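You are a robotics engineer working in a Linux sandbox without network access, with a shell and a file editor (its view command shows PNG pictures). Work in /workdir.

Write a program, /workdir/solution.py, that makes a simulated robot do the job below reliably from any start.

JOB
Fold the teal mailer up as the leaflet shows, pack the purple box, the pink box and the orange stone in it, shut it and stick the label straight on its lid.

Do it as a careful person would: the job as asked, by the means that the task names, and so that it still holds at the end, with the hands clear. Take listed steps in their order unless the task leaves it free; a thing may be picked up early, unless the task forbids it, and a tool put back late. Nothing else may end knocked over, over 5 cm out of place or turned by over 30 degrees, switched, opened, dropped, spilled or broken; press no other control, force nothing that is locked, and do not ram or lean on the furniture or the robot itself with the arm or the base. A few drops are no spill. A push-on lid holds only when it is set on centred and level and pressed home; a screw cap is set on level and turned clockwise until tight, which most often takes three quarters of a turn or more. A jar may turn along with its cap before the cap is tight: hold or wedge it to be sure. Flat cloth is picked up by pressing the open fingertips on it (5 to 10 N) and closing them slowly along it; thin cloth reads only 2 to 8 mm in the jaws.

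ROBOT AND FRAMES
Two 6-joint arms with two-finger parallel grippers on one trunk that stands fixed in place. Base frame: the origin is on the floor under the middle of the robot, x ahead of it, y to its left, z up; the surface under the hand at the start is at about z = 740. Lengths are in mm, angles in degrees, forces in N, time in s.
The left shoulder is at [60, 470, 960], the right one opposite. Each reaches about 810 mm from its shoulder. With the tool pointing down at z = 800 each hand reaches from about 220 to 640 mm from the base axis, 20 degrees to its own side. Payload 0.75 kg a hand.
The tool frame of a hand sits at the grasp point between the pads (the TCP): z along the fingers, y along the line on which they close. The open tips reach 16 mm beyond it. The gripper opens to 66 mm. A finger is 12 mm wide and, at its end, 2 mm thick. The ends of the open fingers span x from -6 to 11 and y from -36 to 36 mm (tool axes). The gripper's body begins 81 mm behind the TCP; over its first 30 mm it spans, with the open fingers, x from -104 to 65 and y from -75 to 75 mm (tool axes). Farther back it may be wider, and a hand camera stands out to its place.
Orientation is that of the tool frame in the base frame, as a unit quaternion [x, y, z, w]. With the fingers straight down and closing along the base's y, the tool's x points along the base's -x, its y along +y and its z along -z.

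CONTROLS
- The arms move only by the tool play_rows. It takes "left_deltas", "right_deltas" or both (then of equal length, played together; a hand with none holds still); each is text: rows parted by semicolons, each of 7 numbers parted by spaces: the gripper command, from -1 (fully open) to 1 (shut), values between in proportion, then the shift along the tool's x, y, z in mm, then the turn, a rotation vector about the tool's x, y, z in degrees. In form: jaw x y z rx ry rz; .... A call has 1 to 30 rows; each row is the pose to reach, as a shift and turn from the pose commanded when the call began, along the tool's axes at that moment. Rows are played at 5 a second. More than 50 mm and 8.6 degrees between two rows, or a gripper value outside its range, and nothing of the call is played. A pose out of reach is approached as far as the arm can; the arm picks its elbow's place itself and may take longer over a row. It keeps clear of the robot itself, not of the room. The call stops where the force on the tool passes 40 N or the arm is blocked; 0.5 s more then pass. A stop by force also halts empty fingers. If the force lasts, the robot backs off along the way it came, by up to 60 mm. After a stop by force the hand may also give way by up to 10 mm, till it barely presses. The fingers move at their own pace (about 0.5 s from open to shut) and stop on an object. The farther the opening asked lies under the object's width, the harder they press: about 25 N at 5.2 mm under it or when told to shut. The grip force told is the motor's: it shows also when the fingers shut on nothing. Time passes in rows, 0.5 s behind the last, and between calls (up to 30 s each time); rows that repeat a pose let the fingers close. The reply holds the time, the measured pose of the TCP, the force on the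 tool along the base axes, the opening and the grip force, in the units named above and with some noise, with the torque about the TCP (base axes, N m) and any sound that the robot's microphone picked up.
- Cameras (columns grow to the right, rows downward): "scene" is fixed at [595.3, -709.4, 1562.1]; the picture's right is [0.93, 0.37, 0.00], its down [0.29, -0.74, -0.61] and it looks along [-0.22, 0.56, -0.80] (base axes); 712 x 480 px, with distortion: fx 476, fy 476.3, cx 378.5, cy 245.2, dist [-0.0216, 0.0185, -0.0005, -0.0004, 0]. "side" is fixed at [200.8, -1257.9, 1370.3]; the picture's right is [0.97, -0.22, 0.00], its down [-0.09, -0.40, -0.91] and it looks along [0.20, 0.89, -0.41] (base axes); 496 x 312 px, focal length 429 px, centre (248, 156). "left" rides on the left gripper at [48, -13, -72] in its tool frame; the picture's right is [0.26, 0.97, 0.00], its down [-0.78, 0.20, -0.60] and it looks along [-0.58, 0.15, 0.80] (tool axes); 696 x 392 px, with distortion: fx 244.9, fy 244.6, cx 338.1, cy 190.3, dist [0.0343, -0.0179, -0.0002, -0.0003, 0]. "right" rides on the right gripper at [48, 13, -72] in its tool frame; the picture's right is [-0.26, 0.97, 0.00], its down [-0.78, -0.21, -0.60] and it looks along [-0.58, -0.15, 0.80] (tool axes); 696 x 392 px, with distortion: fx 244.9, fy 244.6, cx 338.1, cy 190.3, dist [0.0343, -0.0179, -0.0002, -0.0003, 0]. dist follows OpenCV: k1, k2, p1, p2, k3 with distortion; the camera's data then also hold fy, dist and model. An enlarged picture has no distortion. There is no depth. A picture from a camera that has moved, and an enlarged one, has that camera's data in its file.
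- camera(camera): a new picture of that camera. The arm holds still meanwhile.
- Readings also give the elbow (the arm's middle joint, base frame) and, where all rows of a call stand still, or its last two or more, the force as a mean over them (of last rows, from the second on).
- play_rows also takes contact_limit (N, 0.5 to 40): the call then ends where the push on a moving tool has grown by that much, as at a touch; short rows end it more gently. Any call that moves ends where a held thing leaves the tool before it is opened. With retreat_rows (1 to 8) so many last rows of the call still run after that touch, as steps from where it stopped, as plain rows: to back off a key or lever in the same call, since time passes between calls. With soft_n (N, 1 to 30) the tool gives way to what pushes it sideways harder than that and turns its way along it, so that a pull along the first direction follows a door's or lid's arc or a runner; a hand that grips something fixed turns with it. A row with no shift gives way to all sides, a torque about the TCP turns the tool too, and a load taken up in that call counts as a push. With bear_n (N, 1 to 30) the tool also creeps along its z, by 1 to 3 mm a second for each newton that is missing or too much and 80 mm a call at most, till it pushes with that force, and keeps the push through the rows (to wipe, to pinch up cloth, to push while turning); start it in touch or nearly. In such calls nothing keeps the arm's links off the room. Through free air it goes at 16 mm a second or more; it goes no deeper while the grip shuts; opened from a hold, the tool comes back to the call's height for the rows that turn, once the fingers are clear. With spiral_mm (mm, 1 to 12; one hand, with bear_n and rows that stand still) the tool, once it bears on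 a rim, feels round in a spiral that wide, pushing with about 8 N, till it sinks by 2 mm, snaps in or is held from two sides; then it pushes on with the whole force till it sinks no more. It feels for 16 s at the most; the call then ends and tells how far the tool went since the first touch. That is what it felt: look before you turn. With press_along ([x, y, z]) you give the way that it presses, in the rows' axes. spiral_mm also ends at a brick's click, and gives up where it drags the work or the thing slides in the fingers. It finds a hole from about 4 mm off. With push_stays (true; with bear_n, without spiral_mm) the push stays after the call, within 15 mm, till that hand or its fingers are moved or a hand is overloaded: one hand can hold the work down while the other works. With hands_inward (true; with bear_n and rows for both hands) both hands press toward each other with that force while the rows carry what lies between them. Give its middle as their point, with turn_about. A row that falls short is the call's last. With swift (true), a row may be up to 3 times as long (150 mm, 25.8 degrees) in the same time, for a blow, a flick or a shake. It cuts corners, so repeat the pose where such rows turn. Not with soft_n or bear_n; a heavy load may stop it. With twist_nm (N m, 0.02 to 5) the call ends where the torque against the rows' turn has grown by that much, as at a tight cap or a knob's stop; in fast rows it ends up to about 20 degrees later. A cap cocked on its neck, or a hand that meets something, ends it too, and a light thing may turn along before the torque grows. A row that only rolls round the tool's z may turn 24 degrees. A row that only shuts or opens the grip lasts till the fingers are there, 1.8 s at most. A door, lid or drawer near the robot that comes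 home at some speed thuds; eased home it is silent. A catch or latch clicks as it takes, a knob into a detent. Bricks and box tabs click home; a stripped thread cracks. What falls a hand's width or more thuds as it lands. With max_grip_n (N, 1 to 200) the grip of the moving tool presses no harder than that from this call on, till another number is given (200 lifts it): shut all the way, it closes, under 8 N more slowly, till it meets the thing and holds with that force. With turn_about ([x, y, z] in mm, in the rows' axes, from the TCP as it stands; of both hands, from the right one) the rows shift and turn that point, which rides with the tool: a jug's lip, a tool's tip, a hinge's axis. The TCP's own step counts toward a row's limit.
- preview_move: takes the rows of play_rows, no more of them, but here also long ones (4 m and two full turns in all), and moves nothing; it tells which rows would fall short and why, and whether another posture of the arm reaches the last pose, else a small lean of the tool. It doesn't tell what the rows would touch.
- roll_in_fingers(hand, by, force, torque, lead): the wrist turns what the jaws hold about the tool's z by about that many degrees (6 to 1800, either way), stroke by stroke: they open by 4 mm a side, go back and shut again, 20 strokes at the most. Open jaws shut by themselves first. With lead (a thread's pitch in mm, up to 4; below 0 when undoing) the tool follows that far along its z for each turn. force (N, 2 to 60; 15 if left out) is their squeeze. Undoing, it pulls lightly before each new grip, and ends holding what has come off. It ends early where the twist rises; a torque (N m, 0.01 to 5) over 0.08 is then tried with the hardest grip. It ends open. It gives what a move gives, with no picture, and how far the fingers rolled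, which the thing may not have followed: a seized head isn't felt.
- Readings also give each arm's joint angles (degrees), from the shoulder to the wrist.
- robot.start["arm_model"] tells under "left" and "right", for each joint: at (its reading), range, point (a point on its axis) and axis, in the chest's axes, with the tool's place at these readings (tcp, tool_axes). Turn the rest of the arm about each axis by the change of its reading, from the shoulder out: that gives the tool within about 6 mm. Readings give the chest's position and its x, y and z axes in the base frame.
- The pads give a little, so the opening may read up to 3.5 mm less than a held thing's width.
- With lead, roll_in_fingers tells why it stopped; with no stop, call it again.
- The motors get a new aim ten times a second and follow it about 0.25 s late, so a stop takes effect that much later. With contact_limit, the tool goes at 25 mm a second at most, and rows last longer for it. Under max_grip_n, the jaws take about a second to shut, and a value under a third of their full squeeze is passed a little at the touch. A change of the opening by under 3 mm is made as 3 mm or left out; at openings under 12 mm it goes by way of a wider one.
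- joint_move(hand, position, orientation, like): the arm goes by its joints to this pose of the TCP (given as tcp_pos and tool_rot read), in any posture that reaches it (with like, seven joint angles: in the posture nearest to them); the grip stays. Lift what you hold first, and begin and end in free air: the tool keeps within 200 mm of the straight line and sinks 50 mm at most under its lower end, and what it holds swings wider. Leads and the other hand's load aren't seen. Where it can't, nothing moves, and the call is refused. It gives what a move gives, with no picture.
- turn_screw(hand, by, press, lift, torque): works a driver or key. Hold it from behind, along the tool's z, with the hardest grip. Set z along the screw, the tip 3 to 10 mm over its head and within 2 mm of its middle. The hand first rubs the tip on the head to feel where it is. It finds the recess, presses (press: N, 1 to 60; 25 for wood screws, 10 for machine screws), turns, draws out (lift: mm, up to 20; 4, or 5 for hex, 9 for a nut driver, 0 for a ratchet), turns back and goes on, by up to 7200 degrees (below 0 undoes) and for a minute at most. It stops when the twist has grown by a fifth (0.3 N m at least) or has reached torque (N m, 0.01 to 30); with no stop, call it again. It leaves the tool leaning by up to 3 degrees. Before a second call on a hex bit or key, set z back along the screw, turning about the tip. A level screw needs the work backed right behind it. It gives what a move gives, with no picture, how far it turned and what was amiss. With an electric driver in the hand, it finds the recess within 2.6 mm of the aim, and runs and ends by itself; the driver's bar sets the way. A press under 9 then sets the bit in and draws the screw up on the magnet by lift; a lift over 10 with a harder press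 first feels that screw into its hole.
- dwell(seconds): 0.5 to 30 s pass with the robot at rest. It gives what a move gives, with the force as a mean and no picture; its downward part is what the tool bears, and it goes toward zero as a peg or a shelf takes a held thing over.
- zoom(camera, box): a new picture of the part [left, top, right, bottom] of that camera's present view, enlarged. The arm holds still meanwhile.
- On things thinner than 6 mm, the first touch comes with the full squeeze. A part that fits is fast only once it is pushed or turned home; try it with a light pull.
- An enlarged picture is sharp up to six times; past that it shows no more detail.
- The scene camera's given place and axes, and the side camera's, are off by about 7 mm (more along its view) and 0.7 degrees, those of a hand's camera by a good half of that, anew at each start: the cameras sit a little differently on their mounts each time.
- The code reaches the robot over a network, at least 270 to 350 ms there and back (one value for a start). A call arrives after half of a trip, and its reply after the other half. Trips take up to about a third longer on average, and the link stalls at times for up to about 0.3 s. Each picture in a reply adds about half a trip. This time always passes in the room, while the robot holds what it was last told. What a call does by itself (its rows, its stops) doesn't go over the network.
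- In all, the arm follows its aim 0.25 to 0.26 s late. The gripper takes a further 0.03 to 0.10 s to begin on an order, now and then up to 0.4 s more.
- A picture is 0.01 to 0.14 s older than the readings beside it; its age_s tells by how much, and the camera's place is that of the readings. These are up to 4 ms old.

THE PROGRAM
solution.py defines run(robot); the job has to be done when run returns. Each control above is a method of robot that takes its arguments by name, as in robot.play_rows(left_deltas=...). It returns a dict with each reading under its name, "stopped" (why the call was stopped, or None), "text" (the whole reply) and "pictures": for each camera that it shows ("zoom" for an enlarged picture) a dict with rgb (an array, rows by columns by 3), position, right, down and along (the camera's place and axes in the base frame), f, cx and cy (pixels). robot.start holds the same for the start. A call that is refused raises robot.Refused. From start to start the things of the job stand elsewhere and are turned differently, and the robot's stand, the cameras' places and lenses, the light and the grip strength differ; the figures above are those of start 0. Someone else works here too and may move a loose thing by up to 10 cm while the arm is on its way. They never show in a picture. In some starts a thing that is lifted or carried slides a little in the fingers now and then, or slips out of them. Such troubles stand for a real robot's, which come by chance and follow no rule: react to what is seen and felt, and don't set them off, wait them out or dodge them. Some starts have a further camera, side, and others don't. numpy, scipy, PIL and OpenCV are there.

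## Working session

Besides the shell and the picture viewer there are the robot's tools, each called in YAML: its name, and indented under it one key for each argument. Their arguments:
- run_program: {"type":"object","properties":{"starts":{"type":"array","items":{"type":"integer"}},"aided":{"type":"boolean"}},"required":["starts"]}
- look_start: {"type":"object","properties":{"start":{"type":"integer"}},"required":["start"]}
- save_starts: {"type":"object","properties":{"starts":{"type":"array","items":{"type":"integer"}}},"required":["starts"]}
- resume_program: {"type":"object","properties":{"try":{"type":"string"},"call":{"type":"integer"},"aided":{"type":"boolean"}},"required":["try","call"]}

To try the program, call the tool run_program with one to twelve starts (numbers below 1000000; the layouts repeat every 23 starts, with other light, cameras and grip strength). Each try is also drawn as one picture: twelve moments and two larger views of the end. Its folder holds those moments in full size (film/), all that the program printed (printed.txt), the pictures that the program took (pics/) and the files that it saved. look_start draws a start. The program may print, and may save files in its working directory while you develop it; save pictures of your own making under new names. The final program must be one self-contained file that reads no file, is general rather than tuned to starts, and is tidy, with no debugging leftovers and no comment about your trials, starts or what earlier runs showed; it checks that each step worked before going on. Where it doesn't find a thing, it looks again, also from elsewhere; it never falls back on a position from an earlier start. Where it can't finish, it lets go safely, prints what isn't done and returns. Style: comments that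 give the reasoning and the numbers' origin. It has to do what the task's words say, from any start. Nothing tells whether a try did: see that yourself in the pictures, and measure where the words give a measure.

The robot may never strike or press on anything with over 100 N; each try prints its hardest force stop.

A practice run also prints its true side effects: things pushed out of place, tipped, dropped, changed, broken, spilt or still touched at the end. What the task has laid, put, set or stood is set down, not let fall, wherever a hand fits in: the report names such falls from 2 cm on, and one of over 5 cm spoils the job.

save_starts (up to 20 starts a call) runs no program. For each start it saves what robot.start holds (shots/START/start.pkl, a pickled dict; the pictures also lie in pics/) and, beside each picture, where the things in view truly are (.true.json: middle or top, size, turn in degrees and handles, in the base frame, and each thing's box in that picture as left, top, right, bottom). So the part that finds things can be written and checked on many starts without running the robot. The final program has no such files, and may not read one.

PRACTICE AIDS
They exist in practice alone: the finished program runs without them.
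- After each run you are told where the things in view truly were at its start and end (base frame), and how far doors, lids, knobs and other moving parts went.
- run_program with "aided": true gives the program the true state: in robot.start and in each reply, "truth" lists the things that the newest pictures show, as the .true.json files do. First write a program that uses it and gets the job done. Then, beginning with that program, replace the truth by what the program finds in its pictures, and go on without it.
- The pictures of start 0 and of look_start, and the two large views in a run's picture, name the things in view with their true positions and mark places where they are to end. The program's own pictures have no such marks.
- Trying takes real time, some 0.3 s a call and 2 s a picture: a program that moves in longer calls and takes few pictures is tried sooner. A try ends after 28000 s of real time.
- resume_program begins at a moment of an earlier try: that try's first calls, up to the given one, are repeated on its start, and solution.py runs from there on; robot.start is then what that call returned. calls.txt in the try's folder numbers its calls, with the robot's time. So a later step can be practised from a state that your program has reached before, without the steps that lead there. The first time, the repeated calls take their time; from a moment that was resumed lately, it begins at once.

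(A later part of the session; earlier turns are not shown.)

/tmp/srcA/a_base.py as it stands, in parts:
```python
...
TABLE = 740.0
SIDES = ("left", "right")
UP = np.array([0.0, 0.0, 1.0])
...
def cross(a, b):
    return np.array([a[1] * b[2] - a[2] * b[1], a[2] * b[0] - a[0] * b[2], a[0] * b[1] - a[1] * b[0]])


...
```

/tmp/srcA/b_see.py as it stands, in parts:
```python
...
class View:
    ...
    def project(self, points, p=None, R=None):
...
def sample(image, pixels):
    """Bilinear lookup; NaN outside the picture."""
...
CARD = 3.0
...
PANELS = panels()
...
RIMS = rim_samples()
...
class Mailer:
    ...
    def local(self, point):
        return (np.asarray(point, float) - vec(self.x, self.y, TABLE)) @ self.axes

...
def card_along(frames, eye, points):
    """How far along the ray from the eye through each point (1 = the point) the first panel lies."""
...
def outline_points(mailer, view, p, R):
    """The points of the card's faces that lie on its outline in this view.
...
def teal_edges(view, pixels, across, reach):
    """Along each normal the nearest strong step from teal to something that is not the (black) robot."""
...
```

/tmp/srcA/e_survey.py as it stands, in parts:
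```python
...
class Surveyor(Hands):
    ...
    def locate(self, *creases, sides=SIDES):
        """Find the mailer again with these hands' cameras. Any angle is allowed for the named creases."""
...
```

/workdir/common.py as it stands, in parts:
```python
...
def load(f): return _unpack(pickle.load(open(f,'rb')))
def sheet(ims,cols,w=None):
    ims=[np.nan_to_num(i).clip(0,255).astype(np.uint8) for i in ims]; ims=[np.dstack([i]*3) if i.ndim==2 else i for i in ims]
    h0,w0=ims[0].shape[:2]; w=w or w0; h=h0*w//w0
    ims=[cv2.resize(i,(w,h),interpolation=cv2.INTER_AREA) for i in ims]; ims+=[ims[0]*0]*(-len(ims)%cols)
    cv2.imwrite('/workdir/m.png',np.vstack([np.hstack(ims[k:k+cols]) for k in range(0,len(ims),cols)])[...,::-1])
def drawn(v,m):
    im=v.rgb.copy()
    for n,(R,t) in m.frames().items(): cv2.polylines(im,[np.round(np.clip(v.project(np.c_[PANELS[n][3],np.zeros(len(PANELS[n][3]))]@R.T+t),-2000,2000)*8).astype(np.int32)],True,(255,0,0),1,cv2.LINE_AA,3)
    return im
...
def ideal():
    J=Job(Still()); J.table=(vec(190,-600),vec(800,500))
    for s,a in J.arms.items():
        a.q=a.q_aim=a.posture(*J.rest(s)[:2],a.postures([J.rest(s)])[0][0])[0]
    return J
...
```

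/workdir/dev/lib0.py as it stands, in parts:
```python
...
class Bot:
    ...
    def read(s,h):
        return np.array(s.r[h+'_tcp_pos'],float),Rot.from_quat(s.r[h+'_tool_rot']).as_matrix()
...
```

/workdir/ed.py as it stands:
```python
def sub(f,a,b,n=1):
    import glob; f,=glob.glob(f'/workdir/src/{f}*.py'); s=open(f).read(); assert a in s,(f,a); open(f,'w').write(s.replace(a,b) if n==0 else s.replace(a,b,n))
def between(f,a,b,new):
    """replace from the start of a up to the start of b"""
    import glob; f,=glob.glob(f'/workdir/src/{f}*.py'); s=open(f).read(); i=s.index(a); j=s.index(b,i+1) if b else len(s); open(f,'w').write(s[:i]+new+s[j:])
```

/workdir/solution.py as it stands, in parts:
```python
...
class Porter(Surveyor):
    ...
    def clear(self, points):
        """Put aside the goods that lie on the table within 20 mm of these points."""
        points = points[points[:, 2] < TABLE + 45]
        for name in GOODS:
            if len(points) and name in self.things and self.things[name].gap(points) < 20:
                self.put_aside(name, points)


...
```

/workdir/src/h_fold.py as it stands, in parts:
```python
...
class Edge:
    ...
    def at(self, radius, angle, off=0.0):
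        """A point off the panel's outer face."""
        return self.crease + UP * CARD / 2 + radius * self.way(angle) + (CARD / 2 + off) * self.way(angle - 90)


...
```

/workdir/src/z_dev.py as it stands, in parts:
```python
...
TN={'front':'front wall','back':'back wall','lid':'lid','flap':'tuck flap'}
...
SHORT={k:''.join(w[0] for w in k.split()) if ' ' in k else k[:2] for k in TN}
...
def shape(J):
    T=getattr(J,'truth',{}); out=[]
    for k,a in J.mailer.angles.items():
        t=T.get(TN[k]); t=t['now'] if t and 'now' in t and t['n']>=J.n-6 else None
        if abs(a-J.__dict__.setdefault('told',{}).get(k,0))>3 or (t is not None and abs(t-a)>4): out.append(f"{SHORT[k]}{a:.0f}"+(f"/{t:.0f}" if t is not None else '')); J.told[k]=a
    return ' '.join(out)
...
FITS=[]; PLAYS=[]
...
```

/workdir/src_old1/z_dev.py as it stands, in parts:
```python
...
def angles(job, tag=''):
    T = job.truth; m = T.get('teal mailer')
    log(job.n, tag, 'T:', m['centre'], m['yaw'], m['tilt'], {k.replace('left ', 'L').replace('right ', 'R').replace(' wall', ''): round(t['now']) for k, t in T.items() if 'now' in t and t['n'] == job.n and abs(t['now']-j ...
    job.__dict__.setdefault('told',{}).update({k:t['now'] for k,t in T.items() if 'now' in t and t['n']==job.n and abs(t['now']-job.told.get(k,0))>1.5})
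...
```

```bash
cd /workdir && W=170 ./R 'stock|rec '
```

```text
== /workdir/runs/099_start0
STEP 0 @0 finding the things t=0 cpu=1
STEP 1 @52 folding up a first ear t=138 cpu=17
    62 loc (382,43,-98) d1 e(0.1,-6.4,-1.0) 503:0.96 beL14/13
    62 plan fold the back ear L 2l
    65 shift purple box [581. 192.] -> [617. 284.]
    85 sweep5 l A [-132.    74.7    4.2] B [-88.5  75.   29.6] lag [-3.2  1.4  0.3] F [-3. -5.  1.] o 50.4 0.3
    86 sweep6 l A [-55.7  74.5  13.5] B [-12.5  74.6  38.8] lag [-3.5  1.8  0.1] F [-3. -4.  2.] o 50.1 0.2
    87 sweep10 l A [-92.4  72.2  98.9] B [-49.2  72.3 124.2] lag [-1.  -0.9 -0.4] F [ 1. -0. -3.] o 50.1 0.0
    92 loc (382,42,-98) d1 e(0.9,-6.0,-1.0) 492:0.95 beL89/85
STEP 2 @92 folding the back ear L t=0 cpu=24
STEP 3 @92 folding the back ear R t=0 cpu=24
    92 plan fold the back ear R 3r
    107 sweep5 r A [131.2  75.4   6.7] B [88.1 75.9 31.6] lag [ 2.   2.6 -1.3] F [ 3. -1. -0.] o 49.8 0.2
    108 sweep6 r A [55.  75.6 14.8] B [12.  75.7 40. ] lag [1.3 3.1 1.3] F [ 5. -4.  2.] o 49.8 0.2
    109 sweep10 r A [97.  73.  99.3] B [ 54.2  73.2 124.3] lag [-0.2  0.3  0.6] F [-1.  0. -3.] o 49.5 0.0
    114 loc (383,43,-98) d2 e(0.1,-6.8,-1.3) 525:0.95 beL91/85 beR87/83
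STEP 4 @114 folding the front t=0 cpu=25
    114 carry (383,43,-98) -> (405,90,-102)
    120 hold left [-91.  80.  33.] 1.8
    126 loc (404,91,-102) d1 e(0.9,-5.4,-0.1) 520:0.95 beL91/85
    126 plan fold the front 96l 61l
    141 sweep5 l A [ -63.8 -102.2    7. ] B [-63.3 -58.2  32.7] lag [ 4.2 -4.4 -1.9] F [ 1. -3. -5.] o 51.0 2.9
    142 sweep6 l A [-63.   33.3  51.2] B [-64.4  -9.9  25.2] lag [ 4.9 -3.8  8.4] F [ -8. -18.  23.] o 50.4 0.5
    143 sweep10 l A [-68.1 -53.  107.7] B [-67.8 -10.1 133. ] lag [ 0.3 -0.6 -1. ] F [ 0.  1. -3.] o 49.8 0.1
    149 loc (407,87,-104) d5 e(0.7,-6.3,-0.4) 550:0.83 fr90/77 feL0/-21 beL90/85 feR0/-21
STEP 5 @149 folding the front ear L t=0 cpu=37
    149 plan fold the front ear L 36l
    165 loc (409,85,-105) d3 e(0.2,-7.4,-0.3) 584:0.82 fr91/77 feL86/79 beL90/85 feR0/-21
STEP 6 @165 folding the front ear R t=0 cpu=39
    165 plan fold the front ear R 37r
    181 loc (409,86,-105) d1 e(1.2,-6.0,-1.1) 605:0.88 fr92/78 feL86/79 beL90/85 feR86/76
STEP 7 @181 folding the outer L t=0 cpu=40
    181 plan fold the outer L 5l
    194 sweep5 l A [-207.7   25.1    8.4] B [-164.1   25.4   33.8] lag [-3.   0.6  0.6] F [-1.  3. -2.] o 50.4 0.5
    195 sweep6 l A [-109.6   24.5  108.6] B [-66.3  24.6 133.8] lag [-4.2  0.7 -0.3] F [-2. -4.  2.] o 50.1 0.4
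    196 sweep10 l A [-201.3   23.2  112.6] B [-158.1   23.6  137.9] lag [-0.4 -1.  -1.1] F [ 1. -0. -2.] o 50.1 0.1
    201 loc (412,84,-106) d3 e(-0.5,-6.3,-1.0) 609:0.86 fr93/78 feL86/79 beL90/85 oL36/36 feR86/76
STEP 8 @201 folding the outer R t=0 cpu=41
    201 plan fold the outer R 3r
    214 sweep5 r A [208.7  25.    6.3] B [165.8  25.4  31. ] lag [ 1.6  1.3 -2. ] F [ 4. -2.  0.] o 49.5 0.4
    215 sweep6 r A [110.6  24.8 107.5] B [ 67.5  25.1 132.3] lag [ 2.3  1.6 -1.6] F [ 5. -3.  0.] o 49.8 0.2
    216 sweep10 r A [203.5  25.8 113.1] B [160.8  26.  138.1] lag [ 0.   2.1 -0.8] F [-0.  0. -2.] o 49.5 0.1
    221 loc (413,85,-106) d1 e(0.5,-6.3,-0.7) 622:0.91 fr94/78 feL86/79 feR86/76 beR87/83 oR36/35
STEP 9 @221 fetching the goods t=0 cpu=43
STEP 10 @221 raising the walls and rolling the sides t=0 cpu=44
    221 carry (413,85,-106) -> (380,30,-90)
    226 hold left [-90.  79.  33.] 1.8
    232 loc (379,28,-90) d2 e(1.0,-6.2,-0.7) 599:0.88 fr97/77 feL86/79 beL90/85 feR86/76
    232 plan raise the walls infl 38r
    243 loc (379,28,-90) d0 e(22.0,-4.2,0.3) 111:0.38 34:0.09 54:0.22 59:0.24 148:0.46 149:0.46 fr97/79 ba48/15 beL90/85 feR86/76
  TROUBLE 243 the mailer is not to be seen in the shape that it should have ['build_tray', 'raise_back', 'locate']
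    257 loc (359,26,-90) d20 e(-0.3,-7.3,-0.8) 388:0.57 341:0.50 465:0.88 fr78/78 ba-0/0 feL86/79 beL89/85 oL20/32 tL30/1 feR86/76 oR31/33
    257 plan raise the walls 46l
    270 loc (331,21,-90) d28 e(-3.0,-9.6,-1.0) 92:0.33 22:0.05 64:0.37 64:0.27 166:0.65 ba39/12 feL86/79 oL19/32 tL28/1
    286 loc (331,21,-90) d0 e(37.0,0.4,1.0) 34:0.10 39:0.08 28:0.09 21:0.07 119:0.35 26:0.06 ba89/13 feR86/75 beR84/89
  TROUBLE 286 the mailer is not to be seen in the shape that it should have ['build_tray', 'raise_back', 'locate']
== /workdir/runs/099_start1
STEP 0 @0 finding the things t=0 cpu=1
STEP 1 @52 folding up a first ear t=139 cpu=17
    66 loc (356,31,-58) d4 e(3.4,3.4,0.9) 568:0.98 beL15/15
    66 plan fold the back ear L 4l
    73 sweep5 l A [-133.5   73.9    4.1] B [-90.   80.7  28.1] lag [-1.4  1.6 -1.1] F [-4. -2.  1.] o 50.1 0.4
    74 sweep6 l A [-56.7  74.4  13.3] B [-13.5  80.6  37.5] lag [-1.5 -0.3 -0.2] F [-5. -1.  3.] o 49.9 0.0
    75 sweep10 l A [-94.6  74.9  98.6] B [-51.5  81.6 122.8] lag [-0.2  0.3 -0.8] F [-0.  1. -2.] o 49.9 0.1
    80 loc (356,31,-58) d1 e(3.6,4.0,0.8) 560:0.99 beL88/86
STEP 2 @80 folding the back ear L t=0 cpu=19
STEP 3 @80 folding the back ear R t=0 cpu=19
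    80 plan fold the back ear R 16r
    95 sweep5 r A [130.3  80.4   7.9] B [87.  74.2 32.3] lag [ 4.8  4.4 -0.2] F [ 1.  1. -0.] o 50.1 0.5
    96 sweep6 r A [54.8 76.2 15.8] B [11.6 69.5 39.9] lag [4.7 3.1 2.3] F [ 3. -8.  3.] o 49.9 0.4
    97 sweep10 r A [93.2 72.7 99.8] B [ 50.4  65.9 124.3] lag [-0.3 -0.8  1.4] F [-0. -0. -4.] o 49.8 0.0
    103 loc (356,31,-58) d1 e(3.5,3.6,0.2) 607:0.99 beR89/85
STEP 4 @103 folding the front t=0 cpu=21
    103 plan fold the front 35r
    106 shift orange stone [ 321. -215.] -> [ 419. -415.]
    132 sweep5 r A [  37.  -103.3    6.4] B [ 49.9 -58.7  28.5] lag [-4.3 -5.5 -4.6] F [-2. -4. -5.] o 51.4 2.6
  ! 133 stopped in row 17 (left hand): the force on the tool passed its limit at 40 N (the readings are from after the stop); the commanded pose is now the measured one N
    135 sweep6 r A [49.1 29.4 52.8] B [ 36.1 -14.   31.4] lag [-0.   0.2  0.4] F [1. 2. 2.] o 50.1 0.0
  TROUBLE 135 the right arm stopped short: stopped in row 17 (left hand): the force on the tool passed its limit at 40 N (the readings are from after the stop); the comma
    145 loc (384,47,-53) d33 e(3.4,3.4,0.5) 620:0.80 fr105/80 feL0/-4 feR0/-4
STEP 5 @145 folding the front ear L t=0 cpu=27
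    145 plan fold the front ear L 74l
  TROUBLE 151 the right hand has not got hold of the card ['crease', 'take_hold']
== /workdir/runs/099_start2
STEP 0 @0 finding the things t=0 cpu=1
STEP 1 @52 folding up a first ear t=140 cpu=17
  ! 62 stopped in row 2 (left hand): the force on the tool passed its limit at 45 N (the readings are from after the stop); the commanded pose is now the measured one Non
  TROUBLE 64 the left arm stopped short: stopped in row 2 (left hand): the force on the tool passed its limit at 45 N (the readings are from after the stop); the commande
    72 loc (408,60,-19) d5 e(6.4,3.5,0.7) 586:0.97 beL14/15
    72 plan fold the back ear L 7l
    79 sweep5 l A [-133.7   70.8    5.2] B [-90.2  83.3  27. ] lag [-2.  -0.7 -1. ] F [-4.  1.  2.] o 50.2 1.0
    80 sweep6 l A [-57.4  74.2  14.2] B [-14.   86.5  36. ] lag [-2.5 -1.9  0.8] F [-3. -0.  3.] o 50.2 0.1
    81 sweep10 l A [-94.3  76.   99. ] B [-51.1  89.2 120.8] lag [-0.2  0.5 -0.4] F [ 1.  0. -2.] o 50.2 0.0
    87 loc (409,61,-19) d1 e(6.8,4.2,0.7) 604:0.98 beL90/87
STEP 2 @87 folding the back ear L t=0 cpu=19
STEP 3 @87 folding the back ear R t=0 cpu=19
    87 carry (409,61,-19) -> (380,120,-90)
    90 shift purple box [302. 382.] -> [304. 391.]
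    106 hold left [-91.  81.  33.] 1.9
    112 loc (379,120,-90) d1 e(5.2,3.8,0.3) 554:0.95 beL92/87
    112 plan fold the back ear R infl 12r
    128 sweep5 r A [131.7  77.    5.6] B [88.1 70.9 29.9] lag [ 2.8  2.2 -2.7] F [ 3. -1.  0.] o 50.2 0.4
    129 sweep6 r A [56.6 76.7 14.7] B [13.2 70.3 39.1] lag [3.3 4.9 1.1] F [ 7. -4.  3.] o 50.2 0.2
    130 sweep10 r A [94.9 71.6 99.2] B [ 51.6  64.8 123.7] lag [-2.  -0.7  0.6] F [-1.  0. -2.] o 50.2 0.0
    136 loc (380,120,-89) d1 e(5.1,3.4,0.5) 562:0.92 beL93/87 beR90/87
STEP 4 @136 folding the front t=0 cpu=30
    136 carry (380,120,-89) -> (405,150,-90)
    139 shift purple box [303. 392.] -> [304. 416.]
  ! 144 stopped in row 3 (left hand): the force on the tool passed its limit at 62 N (the readings are from after the stop); the commanded pose is now the measured one No
    146 plan fold the front infl
  TROUBLE 146 the left arm stopped short: stopped in row 3 (left hand): the force on the tool passed its limit at 62 N (the readings are from after the stop); the command
== /workdir/runs/099_start22
STEP 0 @0 finding the things t=0 cpu=1
STEP 1 @52 folding up a first ear t=139 cpu=17
    64 loc (351,-22,-91) d1 e(-1.5,0.2,-0.1) 512:0.95 beR13/13
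    64 plan fold the back ear R 3r
    71 sweep5 r A [132.3  75.9   3.8] B [89.  76.1 28.8] lag [ 2.2  2.6 -0.3] F [ 3. -3.  1.] o 50.0 0.4
    72 sweep6 r A [53.9 75.  15.3] B [10.8 75.2 40.6] lag [0.4 2.2 1.9] F [ 4. -3.  3.] o 50.0 0.4
    73 sweep10 r A [93.4 74.7 98.5] B [ 50.2  74.9 123.6] lag [ 0.6  1.7 -0.9] F [-1.  1. -2.] o 50.0 0.0
    79 loc (352,-23,-91) d1 e(-1.8,1.1,-0.3) 530:0.97 beR89/85
STEP 2 @79 folding the back ear L t=0 cpu=20
    79 plan fold the back ear L 4l
    93 sweep5 l A [-130.3   75.3    6.5] B [-87.1  75.6  31.6] lag [-1.7  2.4 -1.5] F [-2. -1.  0.] o 50.0 0.1
    94 sweep6 l A [-54.6  75.   13.7] B [-11.5  75.2  39. ] lag [-1.4  2.6  0.2] F [-5. -6.  2.] o 50.0 0.2
    95 sweep10 l A [-96.2  73.2  99.8] B [-53.   73.  125.1] lag [0.6 0.3 1.3] F [ 0.  0. -4.] o 50.0 0.1
    101 loc (354,-23,-92) d2 e(-2.0,1.0,-0.2) 518:0.94 beL91/86 beR90/85
STEP 3 @101 folding the back ear R t=0 cpu=21
STEP 4 @101 folding the front t=0 cpu=21
    101 carry (354,-23,-92) -> (380,30,-78)
    106 hold left [-90.  80.  33.] 1.8
    112 loc (380,29,-78) d1 e(-1.2,0.7,0.5) 530:0.95 beR92/85
    112 plan fold the front infl 60r
    126 sweep5 r A [ 44.4 -94.2   9.6] B [ 50.6 -32.5  32.1] lag [0.  0.8 1.1] F [-3.  3. -4.] o 66.0 0.1
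    127 sweep6 r A [55.8 59.7 39.4] B [49.  -1.9 16.9] lag [ 0.1 -0.6 -0.3] F [ 4. -5.  2.] o 66.0 0.0
    128 sweep10 r A [ 49.1 -48.6 108. ] B [ 55.6  13.1 130.3] lag [ 0.9 -0.6 -0.8] F [ 0.  0. -4.] o 66.0 0.1
    134 loc (387,27,-77) d8 e(-1.5,0.5,0.0) 544:0.93 beR92/85
  TROUBLE 134 the front has not stayed up ['crease']
    144 loc (388,28,-77) d0 e(-1.1,0.6,0.0) 536:0.93 beR91/85
    144 plan fold the front 53r
    159 sweep5 r A [  41.  -101.9    5.2] B [ 45.8 -39.9  27.3] lag [-4.1 -6.6 -3.7] F [-2. -1. -7.] o 66.0 0.0
    160 sweep6 r A [42.1 50.6 50.4] B [ 37.9 -11.2  27.6] lag [-12.4  -9.6  10.5] F [ 11. -16.  19.] o 66.0 0.1
    161 sweep10 r A [ 47.1 -49.4 108.2] B [ 53.3  12.5 130.5] lag [-1.3 -1.1 -0.6] F [-1.  1. -3.] o 66.0 0.0
    167 loc (396,30,-75) d8 e(0.5,-0.2,0.0) 613:0.80 fr88/76 feL0/-13 feR0/-13 beR89/85
STEP 5 @167 folding the front ear L t=0 cpu=35
    167 plan fold the front ear L 33l
    183 loc (400,31,-76) d5 e(1.3,0.6,0.3) 609:0.84 fr88/76 feL86/82 beL87/86 feR0/-12
STEP 6 @183 folding the front ear R t=0 cpu=37
    183 plan fold the front ear R 46r
    198 loc (402,32,-75) d2 e(1.0,-0.5,-0.2) 611:0.85 fr91/76 feR86/78 beR89/85
STEP 7 @198 folding the outer L t=0 cpu=38
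    198 plan fold the outer L 3l
    210 sweep5 l A [-210.    24.8    6.2] B [-166.3   25.1   31.3] lag [-2.6  0.9 -1.8] F [-4. -2.  1.] o 50.4 0.8
    211 sweep6 l A [-111.2   24.6  107.5] B [-67.8  25.1 132.4] lag [-3.   1.2 -1.5] F [-5. -3.  1.] o 50.0 0.2
    212 sweep10 l A [-203.4   22.8  113. ] B [-160.2   22.8  138.1] lag [ 0.2 -1.2 -0.8] F [-0. -0. -3.] o 50.0 0.0
    217 loc (405,31,-76) d3 e(-0.0,0.1,0.1) 561:0.81 fr93/76 oL36/35 feR86/78
STEP 8 @217 folding the outer R t=0 cpu=39
    217 plan fold the outer R 8r
    230 sweep5 r A [210.3  27.8   6.7] B [166.7  21.9  31. ] lag [ 5.4  2.2 -1.5] F [ 3. -3.  2.] o 50.2 0.7
    231 sweep6 r A [108.7  24.2 107.9] B [ 65.3  18.  132. ] lag [ 3.1  1.6 -0.9] F [ 3. -5.  0.] o 50.0 0.9
    232 sweep10 r A [203.   25.1 113.8] B [159.7  18.6 137.9] lag [ 1.9 -1.  -0.3] F [ 0.  1. -3.] o 50.0 0.0
    237 loc (413,29,-74) d8 e(-0.4,0.5,0.3) 621:0.85 fr96/76 feR86/78 beR90/85 oR38/37
STEP 9 @237 fetching the goods t=0 cpu=40
    240 shove pink box
    244 shift pink box [ 279. -207.] -> [ 267. -509.]
STEP 10 @256 raising the walls and rolling the sides t=732 cpu=49
    256 carry (413,29,-74) -> (355,60,-90)
    259 shift purple box [481. 245.] -> [617. 291.]
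    275 hold left [-26. -51.  42.] 0.0
    275 plan raise the walls 78l
  TROUBLE 275 the left hand has not got hold of the card ['build_tray', 'staged', 'carry', 'take_hold']
```

View /workdir/m.png

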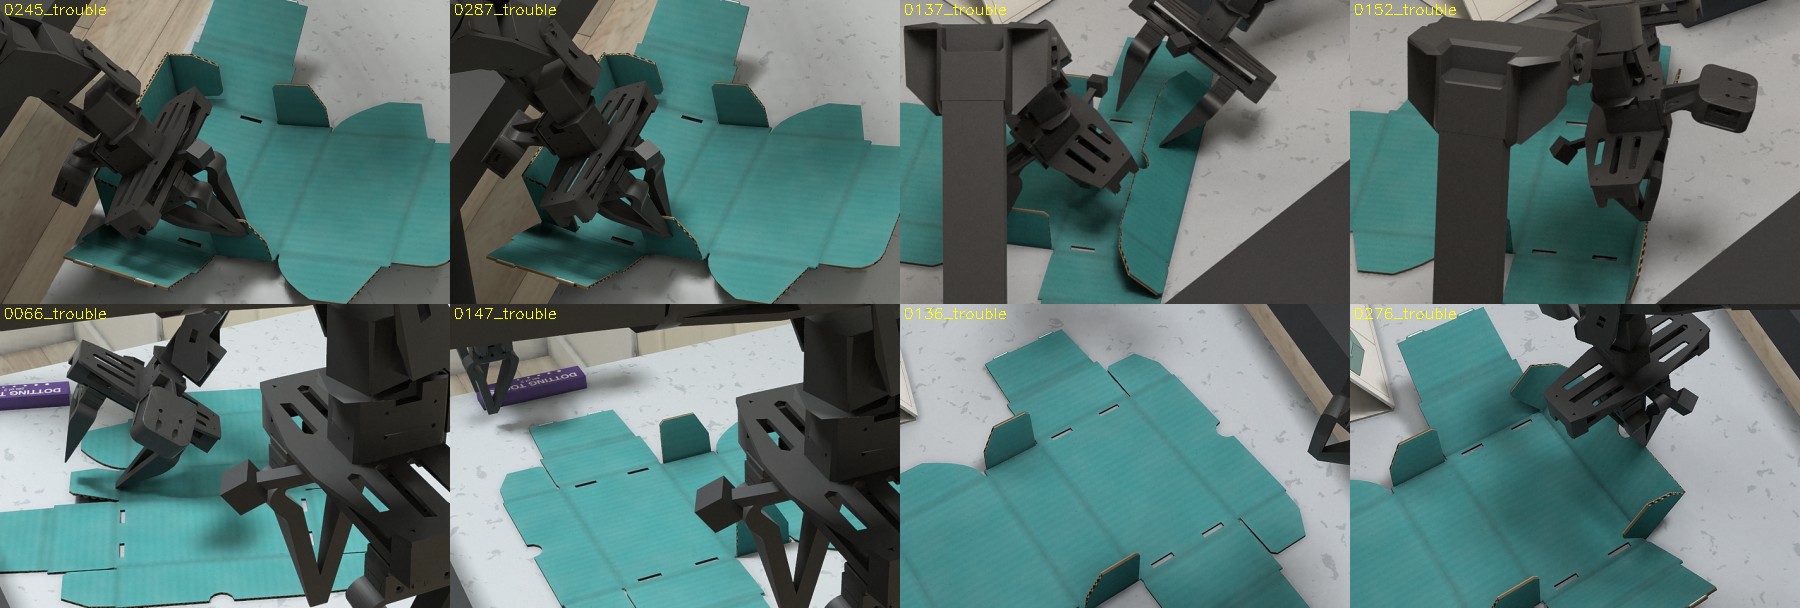

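```bash
cd /workdir && rm -rf /tmp/srcB && cp -r src /tmp/srcB && sed -n 130,342p src/b_see.py && grep -n "def locate" -A42 src/e_survey.py
```

```text
class Mailer:
    """Where the mailer lies and how far each crease is folded."""

    def __init__(self, x, y, yaw, angles=None):
        self.x, self.y, self.yaw = x, y, yaw
        self.angles = dict(angles or {name: 0.0 for name in PANELS if name != "floor"})

    def copy(self, **changes):
        made = Mailer(self.x, self.y, self.yaw, self.angles)
        made.__dict__.update(changes)
        return made

    def folded(self, angles):
        return Mailer(self.x, self.y, self.yaw, {**self.angles, **angles})

    @property
    def axes(self):
        return about_z(self.yaw)

    def at(self, x, y, z):
        """A point of the box's frame (z above the table) in the robot's frame."""
        return self.axes @ vec(x, y, z) + vec(self.x, self.y, TABLE)

    def local(self, point):
        return (np.asarray(point, float) - vec(self.x, self.y, TABLE)) @ self.axes

    def frames(self):
        """For each panel the rotation and shift that take the flat blank's mid-plane to its place."""
        frames = {"floor": (self.axes, vec(self.x, self.y, TABLE + CARD / 2))}
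        for name, (parent, crease, way, _) in PANELS.items():
            if parent:
                R, t = frames[parent]
                fold = turned(cross(way, UP) * self.angles[name])
                frames[name] = (R @ fold, t + R @ (crease - fold @ crease))
        return frames

    def on(self, name, x, y, z=0.0):
        """Where the blank's point (x, y) on this panel is, z off its mid-plane towards the inner face."""
        R, t = self.frames()[name]
        return R @ vec(x, y, z) + t


def inside(outline, points):
    """Which of the 2D points lie in the polygon."""
    a, b = outline, np.roll(outline, -1, 0)
    x, y = points[:, :1], points[:, 1:2]
    straddles = (a[:, 1] > y) != (b[:, 1] > y)
    with np.errstate(divide="ignore", invalid="ignore"):
        beyond = x < a[:, 0] + (y - a[:, 1]) * (b[:, 0] - a[:, 0]) / (b[:, 1] - a[:, 1])
    return (straddles & beyond).sum(1) % 2 == 1


def surface_samples(name):
    outline = PANELS[name][3]
    grid = np.stack(np.meshgrid(*[np.arange(a + 8, b, 18) for a, b in zip(outline.min(0), outline.max(0))]), -1).reshape(-1, 2)
    grid = grid[inside(outline, grid)]
    return np.vstack([RIMS[name][0][::2], np.c_[grid, np.zeros(len(grid))]])


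SURFACES = {name: surface_samples(name) for name in PANELS}


def card_points(mailer, names=PANELS):
    frames = mailer.frames()
    return np.vstack([SURFACES[name] @ frames[name][0].T + frames[name][1] for name in names])


def card_along(frames, eye, points):
    """How far along the ray from the eye through each point (1 = the point) the first panel lies."""
    first = np.full(len(points), np.inf)
    for name, (R, t) in frames.items():
        origin, rays = (eye - t) @ R, (points - eye) @ R
        outline = PANELS[name][3]
        for face in (-CARD / 2, CARD / 2):
            with np.errstate(divide="ignore", invalid="ignore"):
                reach = (face - origin[2]) / rays[:, 2]
            hits = origin[:2] + rays[:, :2] * reach[:, None]
            near = np.flatnonzero((reach > 0) & (reach < first) & (hits > outline.min(0)).all(1) & (hits < outline.max(0)).all(1))
            near = near[inside(outline, hits[near])]
            first[near] = reach[near]
    return first


def outline_points(mailer, view, p, R):
    """The points of the card's faces that lie on its outline in this view.

    Returns their panel's name, their place on the blank, their pixels and the outline's normal there."""
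    frames = mailer.frames()
    names, spots, points, normals, tangents = [], [], [], [], []
    for name, (Q, t) in frames.items():
        rim, out = RIMS[name]
        rim = rim + UP * CARD / 2 * np.sign((p - t) @ Q[:, 2])
        names += [name] * len(rim)
        spots.append(rim)
        points.append(rim @ Q.T + t)
        normals.append(out @ Q.T)
        tangents.append(np.cross(out, UP) @ Q.T)
    names, spots, points, normals, tangents = np.array(names), *map(np.vstack, (spots, points, normals, tangents))
    pixels = view.project(points, p, R)
    height, width = view.teal.shape
    keep = ((points - p) @ R[:, 2] > 25) & (pixels > 4).all(1) & (pixels < (width - 5, height - 5)).all(1)
    names, spots, points, normals, tangents, pixels = (a[keep] for a in (names, spots, points, normals, tangents, pixels))
    sight = points - p
    sight /= np.linalg.norm(sight, axis=1)[:, None]
    side = np.cross(tangents, sight)
    side /= np.linalg.norm(side, axis=1)[:, None] + 1e-9
    facing = (side * normals).sum(1)
    side *= np.sign(facing)[:, None]
    keep = (np.abs(facing) > 0.15) & np.isinf(card_along(frames, p, points + 4 * side))
    along = view.project(points + 0.5 * tangents, p, R) - pixels
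    across = np.c_[along[:, 1], -along[:, 0]] / (np.linalg.norm(along, axis=1)[:, None] + 1e-9)
    across *= np.sign((across * (view.project(points + 0.5 * side, p, R) - pixels)).sum(1))[:, None]
    return names[keep], spots[keep], pixels[keep], across[keep]


def teal_edges(view, pixels, across, reach):
    """Along each normal the nearest strong step from teal to something that is not the (black) robot."""
    steps = np.arange(-reach - 4, reach + 4.1, 0.5)
    line = pixels[:, None] + across[:, None] * steps[None, :, None]
    teal, red = sample(view.teal, line), sample(view.red, line)
    drop = np.nan_to_num(teal[:, 6:-10] - teal[:, 10:-6])
    clean = (teal[:, 2:-14] > 0.13) & (teal[:, 14:-2] < 0.08) & (red[:, 16:] > 62)
    rank = np.where(clean, drop * (1 - 0.4 * np.abs(steps[8:-8]) / reach), 0)
    best, rows = rank.argmax(1), np.arange(len(pixels))
    window = np.clip(best[:, None] + np.arange(-3, 4), 0, drop.shape[1] - 1)
    weight = np.maximum(drop[rows[:, None], window], 0) ** 2 + 1e-9
    offset = (weight * steps[8:-8][window]).sum(1) / weight.sum(1)
    return pixels + across * offset[:, None], rank[rows, best] > 0.05


def fit_mailer(mailer, views, loose, camera_sigma, reaches=(24, 14, 8, 5, 3, 3)):
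    """Fit the mailer's outline to the views.

    loose maps "x", "y", "yaw" and crease names to how far each may be off (one sigma); each camera may be
    off by camera_sigma (mm, degrees). Returns the fitted mailer, the cameras' poses, and details of the fit."""
    keys = list(loose)
    sigma = np.r_[[loose[k] for k in keys], np.tile(np.repeat(camera_sigma, 3), len(views))]
    x = np.zeros(len(sigma))

    def state(x):
        made = mailer.copy()
        for key, change in zip(keys, x):
            if key in made.angles:
                made.angles[key] += change
            else:
                setattr(made, key, getattr(made, key) + change)
        shifts = x[len(keys):].reshape(-1, 6)
        return made, [(v.p + d[:3], turned(d[3:]) @ v.R) for v, d in zip(views, shifts)]

    def misses(x, matches):
        made, poses = state(x)
        frames = made.frames()
        out = []
        for view, pose, (groups, spots, target, across) in zip(views, poses, matches):
            points = np.empty_like(spots)
            for name, rows in groups.items():
                points[rows] = spots[rows] @ frames[name][0].T + frames[name][1]
            out.append(((view.project(points, *pose) - target) * across).sum(1))
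        return np.concatenate(out)

    for reach in reaches:
        made, poses = state(x)
        matches, expected = [], 0
        for view, pose in zip(views, poses):
            names, spots, pixels, across = outline_points(made, view, *pose)
            target, seen = teal_edges(view, pixels, across, reach)
            expected += int((sample(view.red, pixels + 3 * across) > 62).sum() + (sample(view.teal, pixels + 3 * across) > 0.13).sum())
            groups = {name: np.flatnonzero(names[seen] == name) for name in set(names[seen])}
            matches.append((groups, spots[seen], target[seen], across[seen]))
        scale = max(0.7, reach / 5)
        for _ in range(2):
            miss = misses(x, matches)
            J = np.column_stack([(misses(x + d, matches) - miss) / 0.02 for d in 0.02 * np.eye(len(x))])
            # Neighbouring points err alike, so a point counts as much as a pixel error of twice the scale.
            weight = 1 / (1 + (miss / scale) ** 2) / (2 * scale) ** 2
            information = (J.T * weight) @ J
            x = x - np.linalg.solve(information + np.diag(sigma ** -2.0), (J.T * weight) @ miss + x / sigma ** 2)
    good = int((np.abs(misses(x, matches)) < 1.5).sum())
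    spread = np.sqrt(np.diag(np.linalg.inv(information + np.diag(sigma ** -2.0))))
    return (*state(x), dict(good=good, share=good / max(expected, 1), information=information, spread=dict(zip(keys, spread))))


def search_mailer(mailer, views):
    """The place within 130 mm and 45 degrees of the expected one where most of the card's surface looks teal."""
    shifts = np.stack(np.meshgrid(*[np.arange(-128.0, 129, 8)] * 2, [0]), -1).reshape(-1, 1, 3)
    best = (-np.inf, None)
    for turn in range(-44, 45, 4):
        points = card_points(mailer.copy(yaw=mailer.yaw + turn))[::6] + shifts
        score = sum(np.nan_to_num(view.seen(view.card, points)).mean(1) for view in views)
        dx, dy, _ = shifts[score.argmax(), 0]
        best = max(best, (score.max(), mailer.copy(x=mailer.x + dx, y=mailer.y + dy, yaw=mailer.yaw + turn)), key=lambda b: b[0])
    return best[1]


def silhouette(view, mailer, names):
    mask, frames = np.zeros(view.card.shape, np.uint8), mailer.frames()
    for name in names:
        R, t = frames[name]
        cv2.fillPoly(mask, [np.round(np.clip(view.project(RIMS[name][0] @ R.T + t), -2000, 2000)).astype(np.int32)], 1)
    return mask


def scan_crease(mailer, views, name):
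    """The mailer with this crease at the angle at which its panels best fill the teal that the others leave over."""
    spare = [view.card * (1 - silhouette(view, mailer, [n for n in PANELS if n not in branch(name)])) for view in views]

    def score(angle):
        # Where the views cannot tell, two pixels a degree keep the expected angle.
        shape = mailer.folded({name: angle})
        return sum((image * silhouette(view, shape, branch(name))).sum() for view, image in zip(views, spare)) - 2 * abs(angle - mailer.angles[name])

    return mailer.folded({name: max([mailer.angles[name], *range(0, 121, 3)], key=score)})
120:    def locate(self, *creases, sides=SIDES):
121-        """Find the mailer again with these hands' cameras. Any angle is allowed for the named creases."""
122-        for distance, slant in ((340, 45), (380, 25), (460, 0)):
123-            views = [self.peer(side, self.mailer.at(0, 30, 30), distance, slant) for side in sides]
124-            for mailer in (self.mailer, None):
125-                mailer = mailer or search_mailer(self.mailer, views)
126-                for name in creases:
127-                    mailer = scan_crease(mailer, views, name)
128-                loose = {"x": 15, "y": 15, "yaw": 6, **{name: 4 for name, angle in mailer.angles.items() if abs(angle) > 5 or name in creases}}
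129-                # Calibrated, the cameras are good to 0.7 mm and 0.15 degrees.
130-                mailer, _, fit = fit_mailer(mailer, views, loose, (0.7, 0.15))
131-                if fit["share"] > 0.6 and fit["good"] > 50:
132-                    self.mailer = mailer
133-                    return
134-        raise Trouble("the mailer is not to be seen in the shape that it should have")
```

```bash
cd /workdir && cat > t6.py <<'E'
exec(open('/workdir/common.py').read())
ims=[]
for f in ('runs/099_start0/v/0221_loc.pkl',):
    d=load(f); m=d['after']
    for v in d['views']:
        im=drawn(v,m); u=v.project(m.at(0,-20,30)[None])[0].astype(int); x0,y0=np.clip(u[0]-120,0,456),np.clip(u[1]-80,0,232)
        ims.append(cv2.resize(im[y0:y0+160,x0:x0+240],(840,560),interpolation=cv2.INTER_CUBIC)); print(m.local(v.p))
sheet(ims,2)
E
python3 t6.py
```

```text
[-104.2 -215.4  250. ]
[234.4 -85.  241.9]
```

View /workdir/m.png

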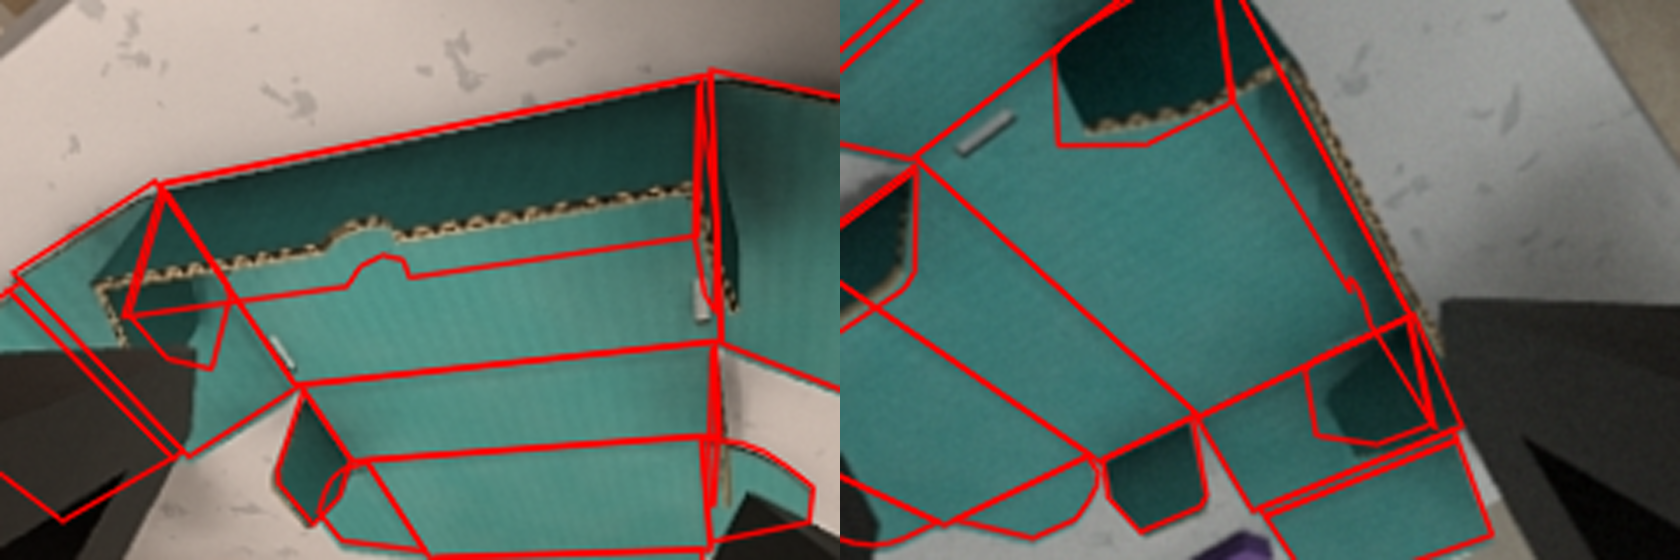

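```bash
cd /workdir && sed -n 1,75p src/b_see.py; sed -n 101,129p src/b_see.py; cat t2.py; ls runs/09[1-9]*/v/*loc.pkl | wc -l
```

```text
# ---------------------------------------------------------------- pictures

class View:
    """A picture with its camera. p and R (right, down, along) are the best known true pose."""

    def __init__(self, picture, white=1.0):
        self.readings = None     # of a hand camera: the side, its joint angles and the way they last moved
        self.fingers = False     # and where its own fingers may show
        self.rgb = np.asarray(picture["rgb"])[..., :3]
        self.p = np.array(picture["position"], float)
        self.R = nearest_rotation(np.column_stack([picture["right"], picture["down"], picture["along"]]).astype(float))
        self.f = vec(picture["f"], picture.get("fy", picture["f"]))
        self.centre = vec(picture["cx"], picture["cy"]) - 0.5
        self.dist = np.array(picture.get("dist", np.zeros(5)), float)
        self.balance(white)

    def balance(self, white):
        """Work out the colours, given how grey looks to this camera."""
        smooth = cv2.GaussianBlur((self.rgb / white).astype(np.float32), (0, 0), 0.6)
        red, green, blue = smooth[..., 0], smooth[..., 1], smooth[..., 2]
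        # The card has half as much red as green and blue, under any of the lights; greys give 0.
        self.teal = (0.7 * green + 0.3 * blue - red) / (green + red + 30)
        self.hue = np.log((smooth[..., ::2] + 5) / (smooth[..., 1:2] + 5))
        self.bright = smooth.max(2)
        self.red = red
        # The robot and the feeder are black or dark grey, and tell nothing about what is behind them.
        self.blind = (self.bright < 60) | ((self.bright < 125) & (np.abs(self.hue).max(2) < 0.18))
        self.card = np.where(self.teal > 0.12, 1.0, -1.0 * ~self.blind).astype(np.float32)

    def seen(self, image, points):
        """An image's values at these points of the room; NaN where they are out of view."""
        ahead = (points - self.p) @ self.R[:, 2] > 0.45 * np.linalg.norm(points - self.p, axis=-1)
        return sample(image, np.where(ahead[..., None], self.project(points), -99))

    def project(self, points, p=None, R=None):
        local = (points - (self.p if p is None else p)) @ (self.R if R is None else R)
        depth = np.maximum(local[..., 2], 1e-3)
        x, y = local[..., 0] / depth, local[..., 1] / depth
        k1, k2, p1, p2, k3 = self.dist
        r = np.minimum(x * x + y * y, 3.2)       # beyond the picture's corners the polynomial folds back
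        gain = 1 + r * (k1 + r * (k2 + r * k3))
        return np.stack([x * gain + 2 * p1 * x * y + p2 * (r + 2 * x * x),
                         y * gain + p1 * (r + 2 * y * y) + 2 * p2 * x * y], -1) * self.f + self.centre

    def rays(self, pixels):
        K = np.array([[self.f[0], 0, self.centre[0]], [0, self.f[1], self.centre[1]], [0, 0, 1]])
        flat = cv2.undistortPoints(np.asarray(pixels, float).reshape(-1, 1, 2), K, self.dist)[:, 0]
        return np.c_[flat, np.ones(len(flat))] @ self.R.T

    def on_plane(self, pixels, z):
        rays = self.rays(pixels)
        return self.p + rays * ((z - self.p[2]) / np.minimum(rays[:, 2:], -1e-3))


def sample(image, pixels):
    """Bilinear lookup; NaN outside the picture."""
    pixels = np.clip(pixels, -1e4, 1e4).astype(np.float32)
    shape = pixels.shape[:-1]
    if pixels.size == 0:
        return np.zeros(shape + image.shape[2:], np.float32)
    grid = pixels if pixels.ndim == 3 else pixels.reshape(-1, 1, 2)
    found = cv2.remap(image.astype(np.float32, copy=False), grid, None, cv2.INTER_LINEAR, borderValue=(np.nan,) * 4)
    return found.reshape(shape + image.shape[2:])


# ---------------------------------------------------------------- the mailer

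# The blank in its own frame: origin in the middle of the floor panel, X to the right along the
# box, Y towards the lid. Measured on rectified pictures of the flat card, which is 3 mm thick.
CARD = 3.0
HALF_X, HALF_Y, WALL = 93.3, 52.6, 58.0




PANELS = panels()


def rim_samples():
    """Points every 4 mm round each panel: panel name, point, outward normal, and whether the edge is cut."""
    found = {}
    for name, (_, _, _, outline) in PANELS.items():
        turn = np.sign(cv2.contourArea(outline.astype(np.float32), True))
        points, normals = [], []
        for a, b in zip(outline, np.roll(outline, -1, 0)):
            length = np.linalg.norm(b - a)
            if length >= 7:
                along = (b - a) / length
                for t in np.linspace(2.5, length - 2.5, max(1, int(length / 4))):
                    points.append(np.r_[a + along * t, 0])
                    normals.append(vec(along[1], -along[0], 0) * turn)
        found[name] = np.array(points), np.array(normals)
    return found


RIMS = rim_samples()


def branch(name):
    """A panel with all that hang on it."""
    return [name] + [n for child, (parent, *_) in PANELS.items() if parent == name for n in branch(child)]

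exec(open('common.py').read())
ims=[]
for f in sys.argv[1:]:
    if f.endswith('png'): ims.append(cv2.resize(cv2.imread(f)[...,::-1],(696,392))); continue
    D=load(f); ims+=[drawn(v,D['after']) for v in D['views']]
sheet(ims,3,600)
67
```

```bash
cd /workdir && cat > /tmp/e2.py <<'E'
from ed import *
sub('b_see','''"""Points every 4 mm round each panel: panel name, point, outward normal, and whether the edge is cut."""''','''"""For each panel, points every 4 mm round it, their outward normals, and whether the edge is cut there or creased."""''')
sub('b_see','''        found[name] = np.array(points), np.array(normals)
''','''        creases = [(at, way) for other, (parent, at, way, _) in PANELS.items() if parent and name in (parent, other)]
        found[name] = np.array(points), np.array(normals), np.all([np.abs((points - at) @ way) > 2 for at, way in creases], axis=0)
''')
between('b_see','def outline_points(','def teal_edges(','''def edge_points(mailer, view, p, R):
    """The points of the card's faces that lie on its outline in this view, and those of cut edges that show within it.

    Returns their panel's name, their place on the blank, their pixels, the edge's normal there, and which are cuts."""
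    frames = mailer.frames()
    parts = []
    for name, (Q, t) in frames.items():
        rim, out, cut = RIMS[name]
        face = rim + UP * CARD / 2 * np.sign((p - t) @ Q[:, 2])
        parts.append((np.full(len(rim), name), face, face @ Q.T + t, rim, rim @ Q.T + t, out @ Q.T, np.cross(out, UP) @ Q.T, cut))
    columns = [np.concatenate(column) for column in zip(*parts)]
    pixels = view.project(columns[2], p, R)
    keep = ((columns[2] - p) @ R[:, 2] > 25) & (pixels > 4).all(1) & (pixels < np.subtract(view.teal.shape[::-1], 5)).all(1)
    names, spots, points, rims, middles, normals, tangents, cut = (column[keep] for column in columns)
    sight = (points - p) / np.linalg.norm(points - p, axis=1)[:, None]
    side = np.cross(tangents, sight)
    side /= np.linalg.norm(side, axis=1)[:, None] + 1e-9
    facing = (side * normals).sum(1)
    side *= np.sign(facing)[:, None]
    outline = np.isinf(card_along(frames, p, points + 4 * side))
    cut = cut & ~outline & (middles[:, 2] > TABLE + 12) & ((normals * sight).sum(1) < -0.3)
    cut[cut] = card_along(frames, p, middles[cut] + normals[cut]) > 1
    spots, points = np.where(cut[:, None], rims, spots), np.where(cut[:, None], middles, points)
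    pixels = view.project(points, p, R)
    along = view.project(points + 0.5 * tangents, p, R) - pixels
    across = np.c_[along[:, 1], -along[:, 0]] / (np.linalg.norm(along, axis=1)[:, None] + 1e-9)
    across *= np.sign((across * (view.project(points + 0.5 * side, p, R) - pixels)).sum(1))[:, None]
    keep = cut | (outline & (np.abs(facing) > 0.15))
    return names[keep], spots[keep], pixels[keep], across[keep], cut[keep]


''')
between('b_see','def teal_edges(','    rank = np.where(clean','''def teal_edges(view, pixels, across, cut, reach):
    """Along each normal the nearest strong step from teal to something that is not the (black) robot.

    For a cut edge it is the nearest brown line with teal on both sides."""
    steps = np.arange(-reach - 4, reach + 4.1, 0.5)
    line = pixels[:, None] + across[:, None] * steps[None, :, None]
    teal, red = sample(view.teal, line), sample(view.red, line)
    banks = np.minimum(teal[:, :-16], teal[:, 16:])
    drop = np.nan_to_num(np.where(cut[:, None], banks - teal[:, 8:-8], teal[:, 6:-10] - teal[:, 10:-6]))
    clean = np.where(cut[:, None], (banks > 0.13) & (teal[:, 8:-8] < 0.1), (teal[:, 2:-14] > 0.13) & (teal[:, 14:-2] < 0.08) & (red[:, 16:] > 62))
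''')
sub('b_see','''            names, spots, pixels, across = outline_points(made, view, *pose)
            target, seen = teal_edges(view, pixels, across, reach)
''','''            names, spots, pixels, across, cut = edge_points(made, view, *pose)
            target, seen = teal_edges(view, pixels, across, cut, reach)
''')
E
PYTHONPATH=. python3 /tmp/e2.py; grep -n "outline_points\|teal_edges\|RIMS\[" src/*.py | cut -c1-140
cat > t8.py <<'E'
exec(open('/workdir/common.py').read())
import collections
def relocate(d):
    J=ideal(); J.mailer=d['before']; J.n=0; J.peer=lambda side,*a: d['views'][SIDES.index(side)] if len(d['views'])>1 else d['views'][0]
    try: RAW(J,*d['creases'],sides=SIDES[:len(d['views'])])
    except Trouble: return None
    return J.mailer
RAW=Surveyor.locate.__closure__[1].cell_contents if callable(Surveyor.locate.__closure__[1].cell_contents) and Surveyor.locate.__closure__[1].cell_contents.__name__=='locate' else Surveyor.locate.__closure__[0].cell_contents
E=collections.defaultdict(list); t0=time.time()
for f in sorted(sum((glob.glob(a) for a in sys.argv[1:]),[])):
    d=load(f); FITS.clear(); m=relocate(d); Tr=d['truth']; s=''
    if m is None: print(f,'none',[(g,round(x,2)) for _,_,g,x in FITS][:2]); continue
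    for k in m.angles:
        t=Tr.get(TN[k])
        if t and 'now' in t and t['n']>=d['n']-6 and max(abs(t['now']),abs(m.angles[k]))>5:
            e=m.angles[k]-t['now']; E[k.rstrip('LR ')].append((d['after'].angles[k]-t['now'],e))
            if abs(e)>5: s+=f" {SHORT[k]}{d['before'].angles[k]:.0f}>{m.angles[k]:.0f}/{t['now']:.0f}"
    E['share'].append((FITS[0][3],FITS[-1][3]))
    if s: print(f[5:],f'{FITS[-1][2]}:{FITS[-1][3]:.2f}',s)
for k,v in E.items(): v=np.array(v); print(k,len(v),'old %.2f %.2f new %.2f %.2f'%(v[:,0].mean(),v[:,0].std(),v[:,1].mean(),v[:,1].std()))
print(time.time()-t0)
E
python3 t8.py 'runs/09[1-9]*/v/*loc.pkl'
```

```text
src/b_see.py:188:    return np.vstack([RIMS[name][0][::2], np.c_[grid, np.zeros(len(grid))]])
src/b_see.py:222:        rim, out, cut = RIMS[name]
src/b_see.py:246:def teal_edges(view, pixels, across, cut, reach):
src/b_see.py:299:            target, seen = teal_edges(view, pixels, across, cut, reach)
src/b_see.py:332:        cv2.fillPoly(mask, [np.round(np.clip(view.project(RIMS[name][0] @ R.T + t), -2000, 2000)).astype(np.int32)], 1)
091_start2/v/0257_loc.pkl 312:0.71  feR79>80/85
091_start2/v/0284_loc.pkl 464:0.69  beL91>89/83 feR79>77/59 oR35>48/38 tR0>6/30 iR0>5/22
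091_start2/v/0293_loc.pkl 222:0.67  iR6>10/22
096_start2/v/0258_loc.pkl 306:0.73  feR79>79/85
097_start2/v/0259_loc.pkl 311:0.75  feR79>79/85
098_start2/v/0257_loc.pkl 304:0.67  feR80>80/85
099_start0/v/0149_loc.pkl 569:0.72  feL0>0/-21 feR0>0/-21
099_start0/v/0165_loc.pkl 602:0.77  feR0>0/-21
runs/099_start0/v/0243_loc.pkl none [(113, 0.29), (34, 0.07)]
runs/099_start0/v/0257_loc.pkl none [(377, 0.42), (359, 0.4)]
runs/099_start0/v/0270_loc.pkl none [(108, 0.3), (23, 0.05)]
runs/099_start0/v/0286_loc.pkl none [(38, 0.09), (40, 0.07)]
099_start22/v/0167_loc.pkl 613:0.73  feL0>0/-13 feR0>0/-13
099_start22/v/0183_loc.pkl 650:0.78  feR0>0/-12
back ear 95 old 3.57 1.83 new 0.27 1.29
share 63 old 0.85 0.09 new 0.85 0.09
front 35 old 5.64 7.93 new 0.59 0.57
front ear 52 old 2.86 7.52 new 1.33 6.47
outer 33 old 0.82 1.65 new 0.88 1.76
back 12 old 0.59 1.15 new 0.68 1.06
top 1 old -23.52 0.00 new -24.35 0.00
inner 2 old -14.53 1.96 new -14.91 2.35
30.442816257476807
```

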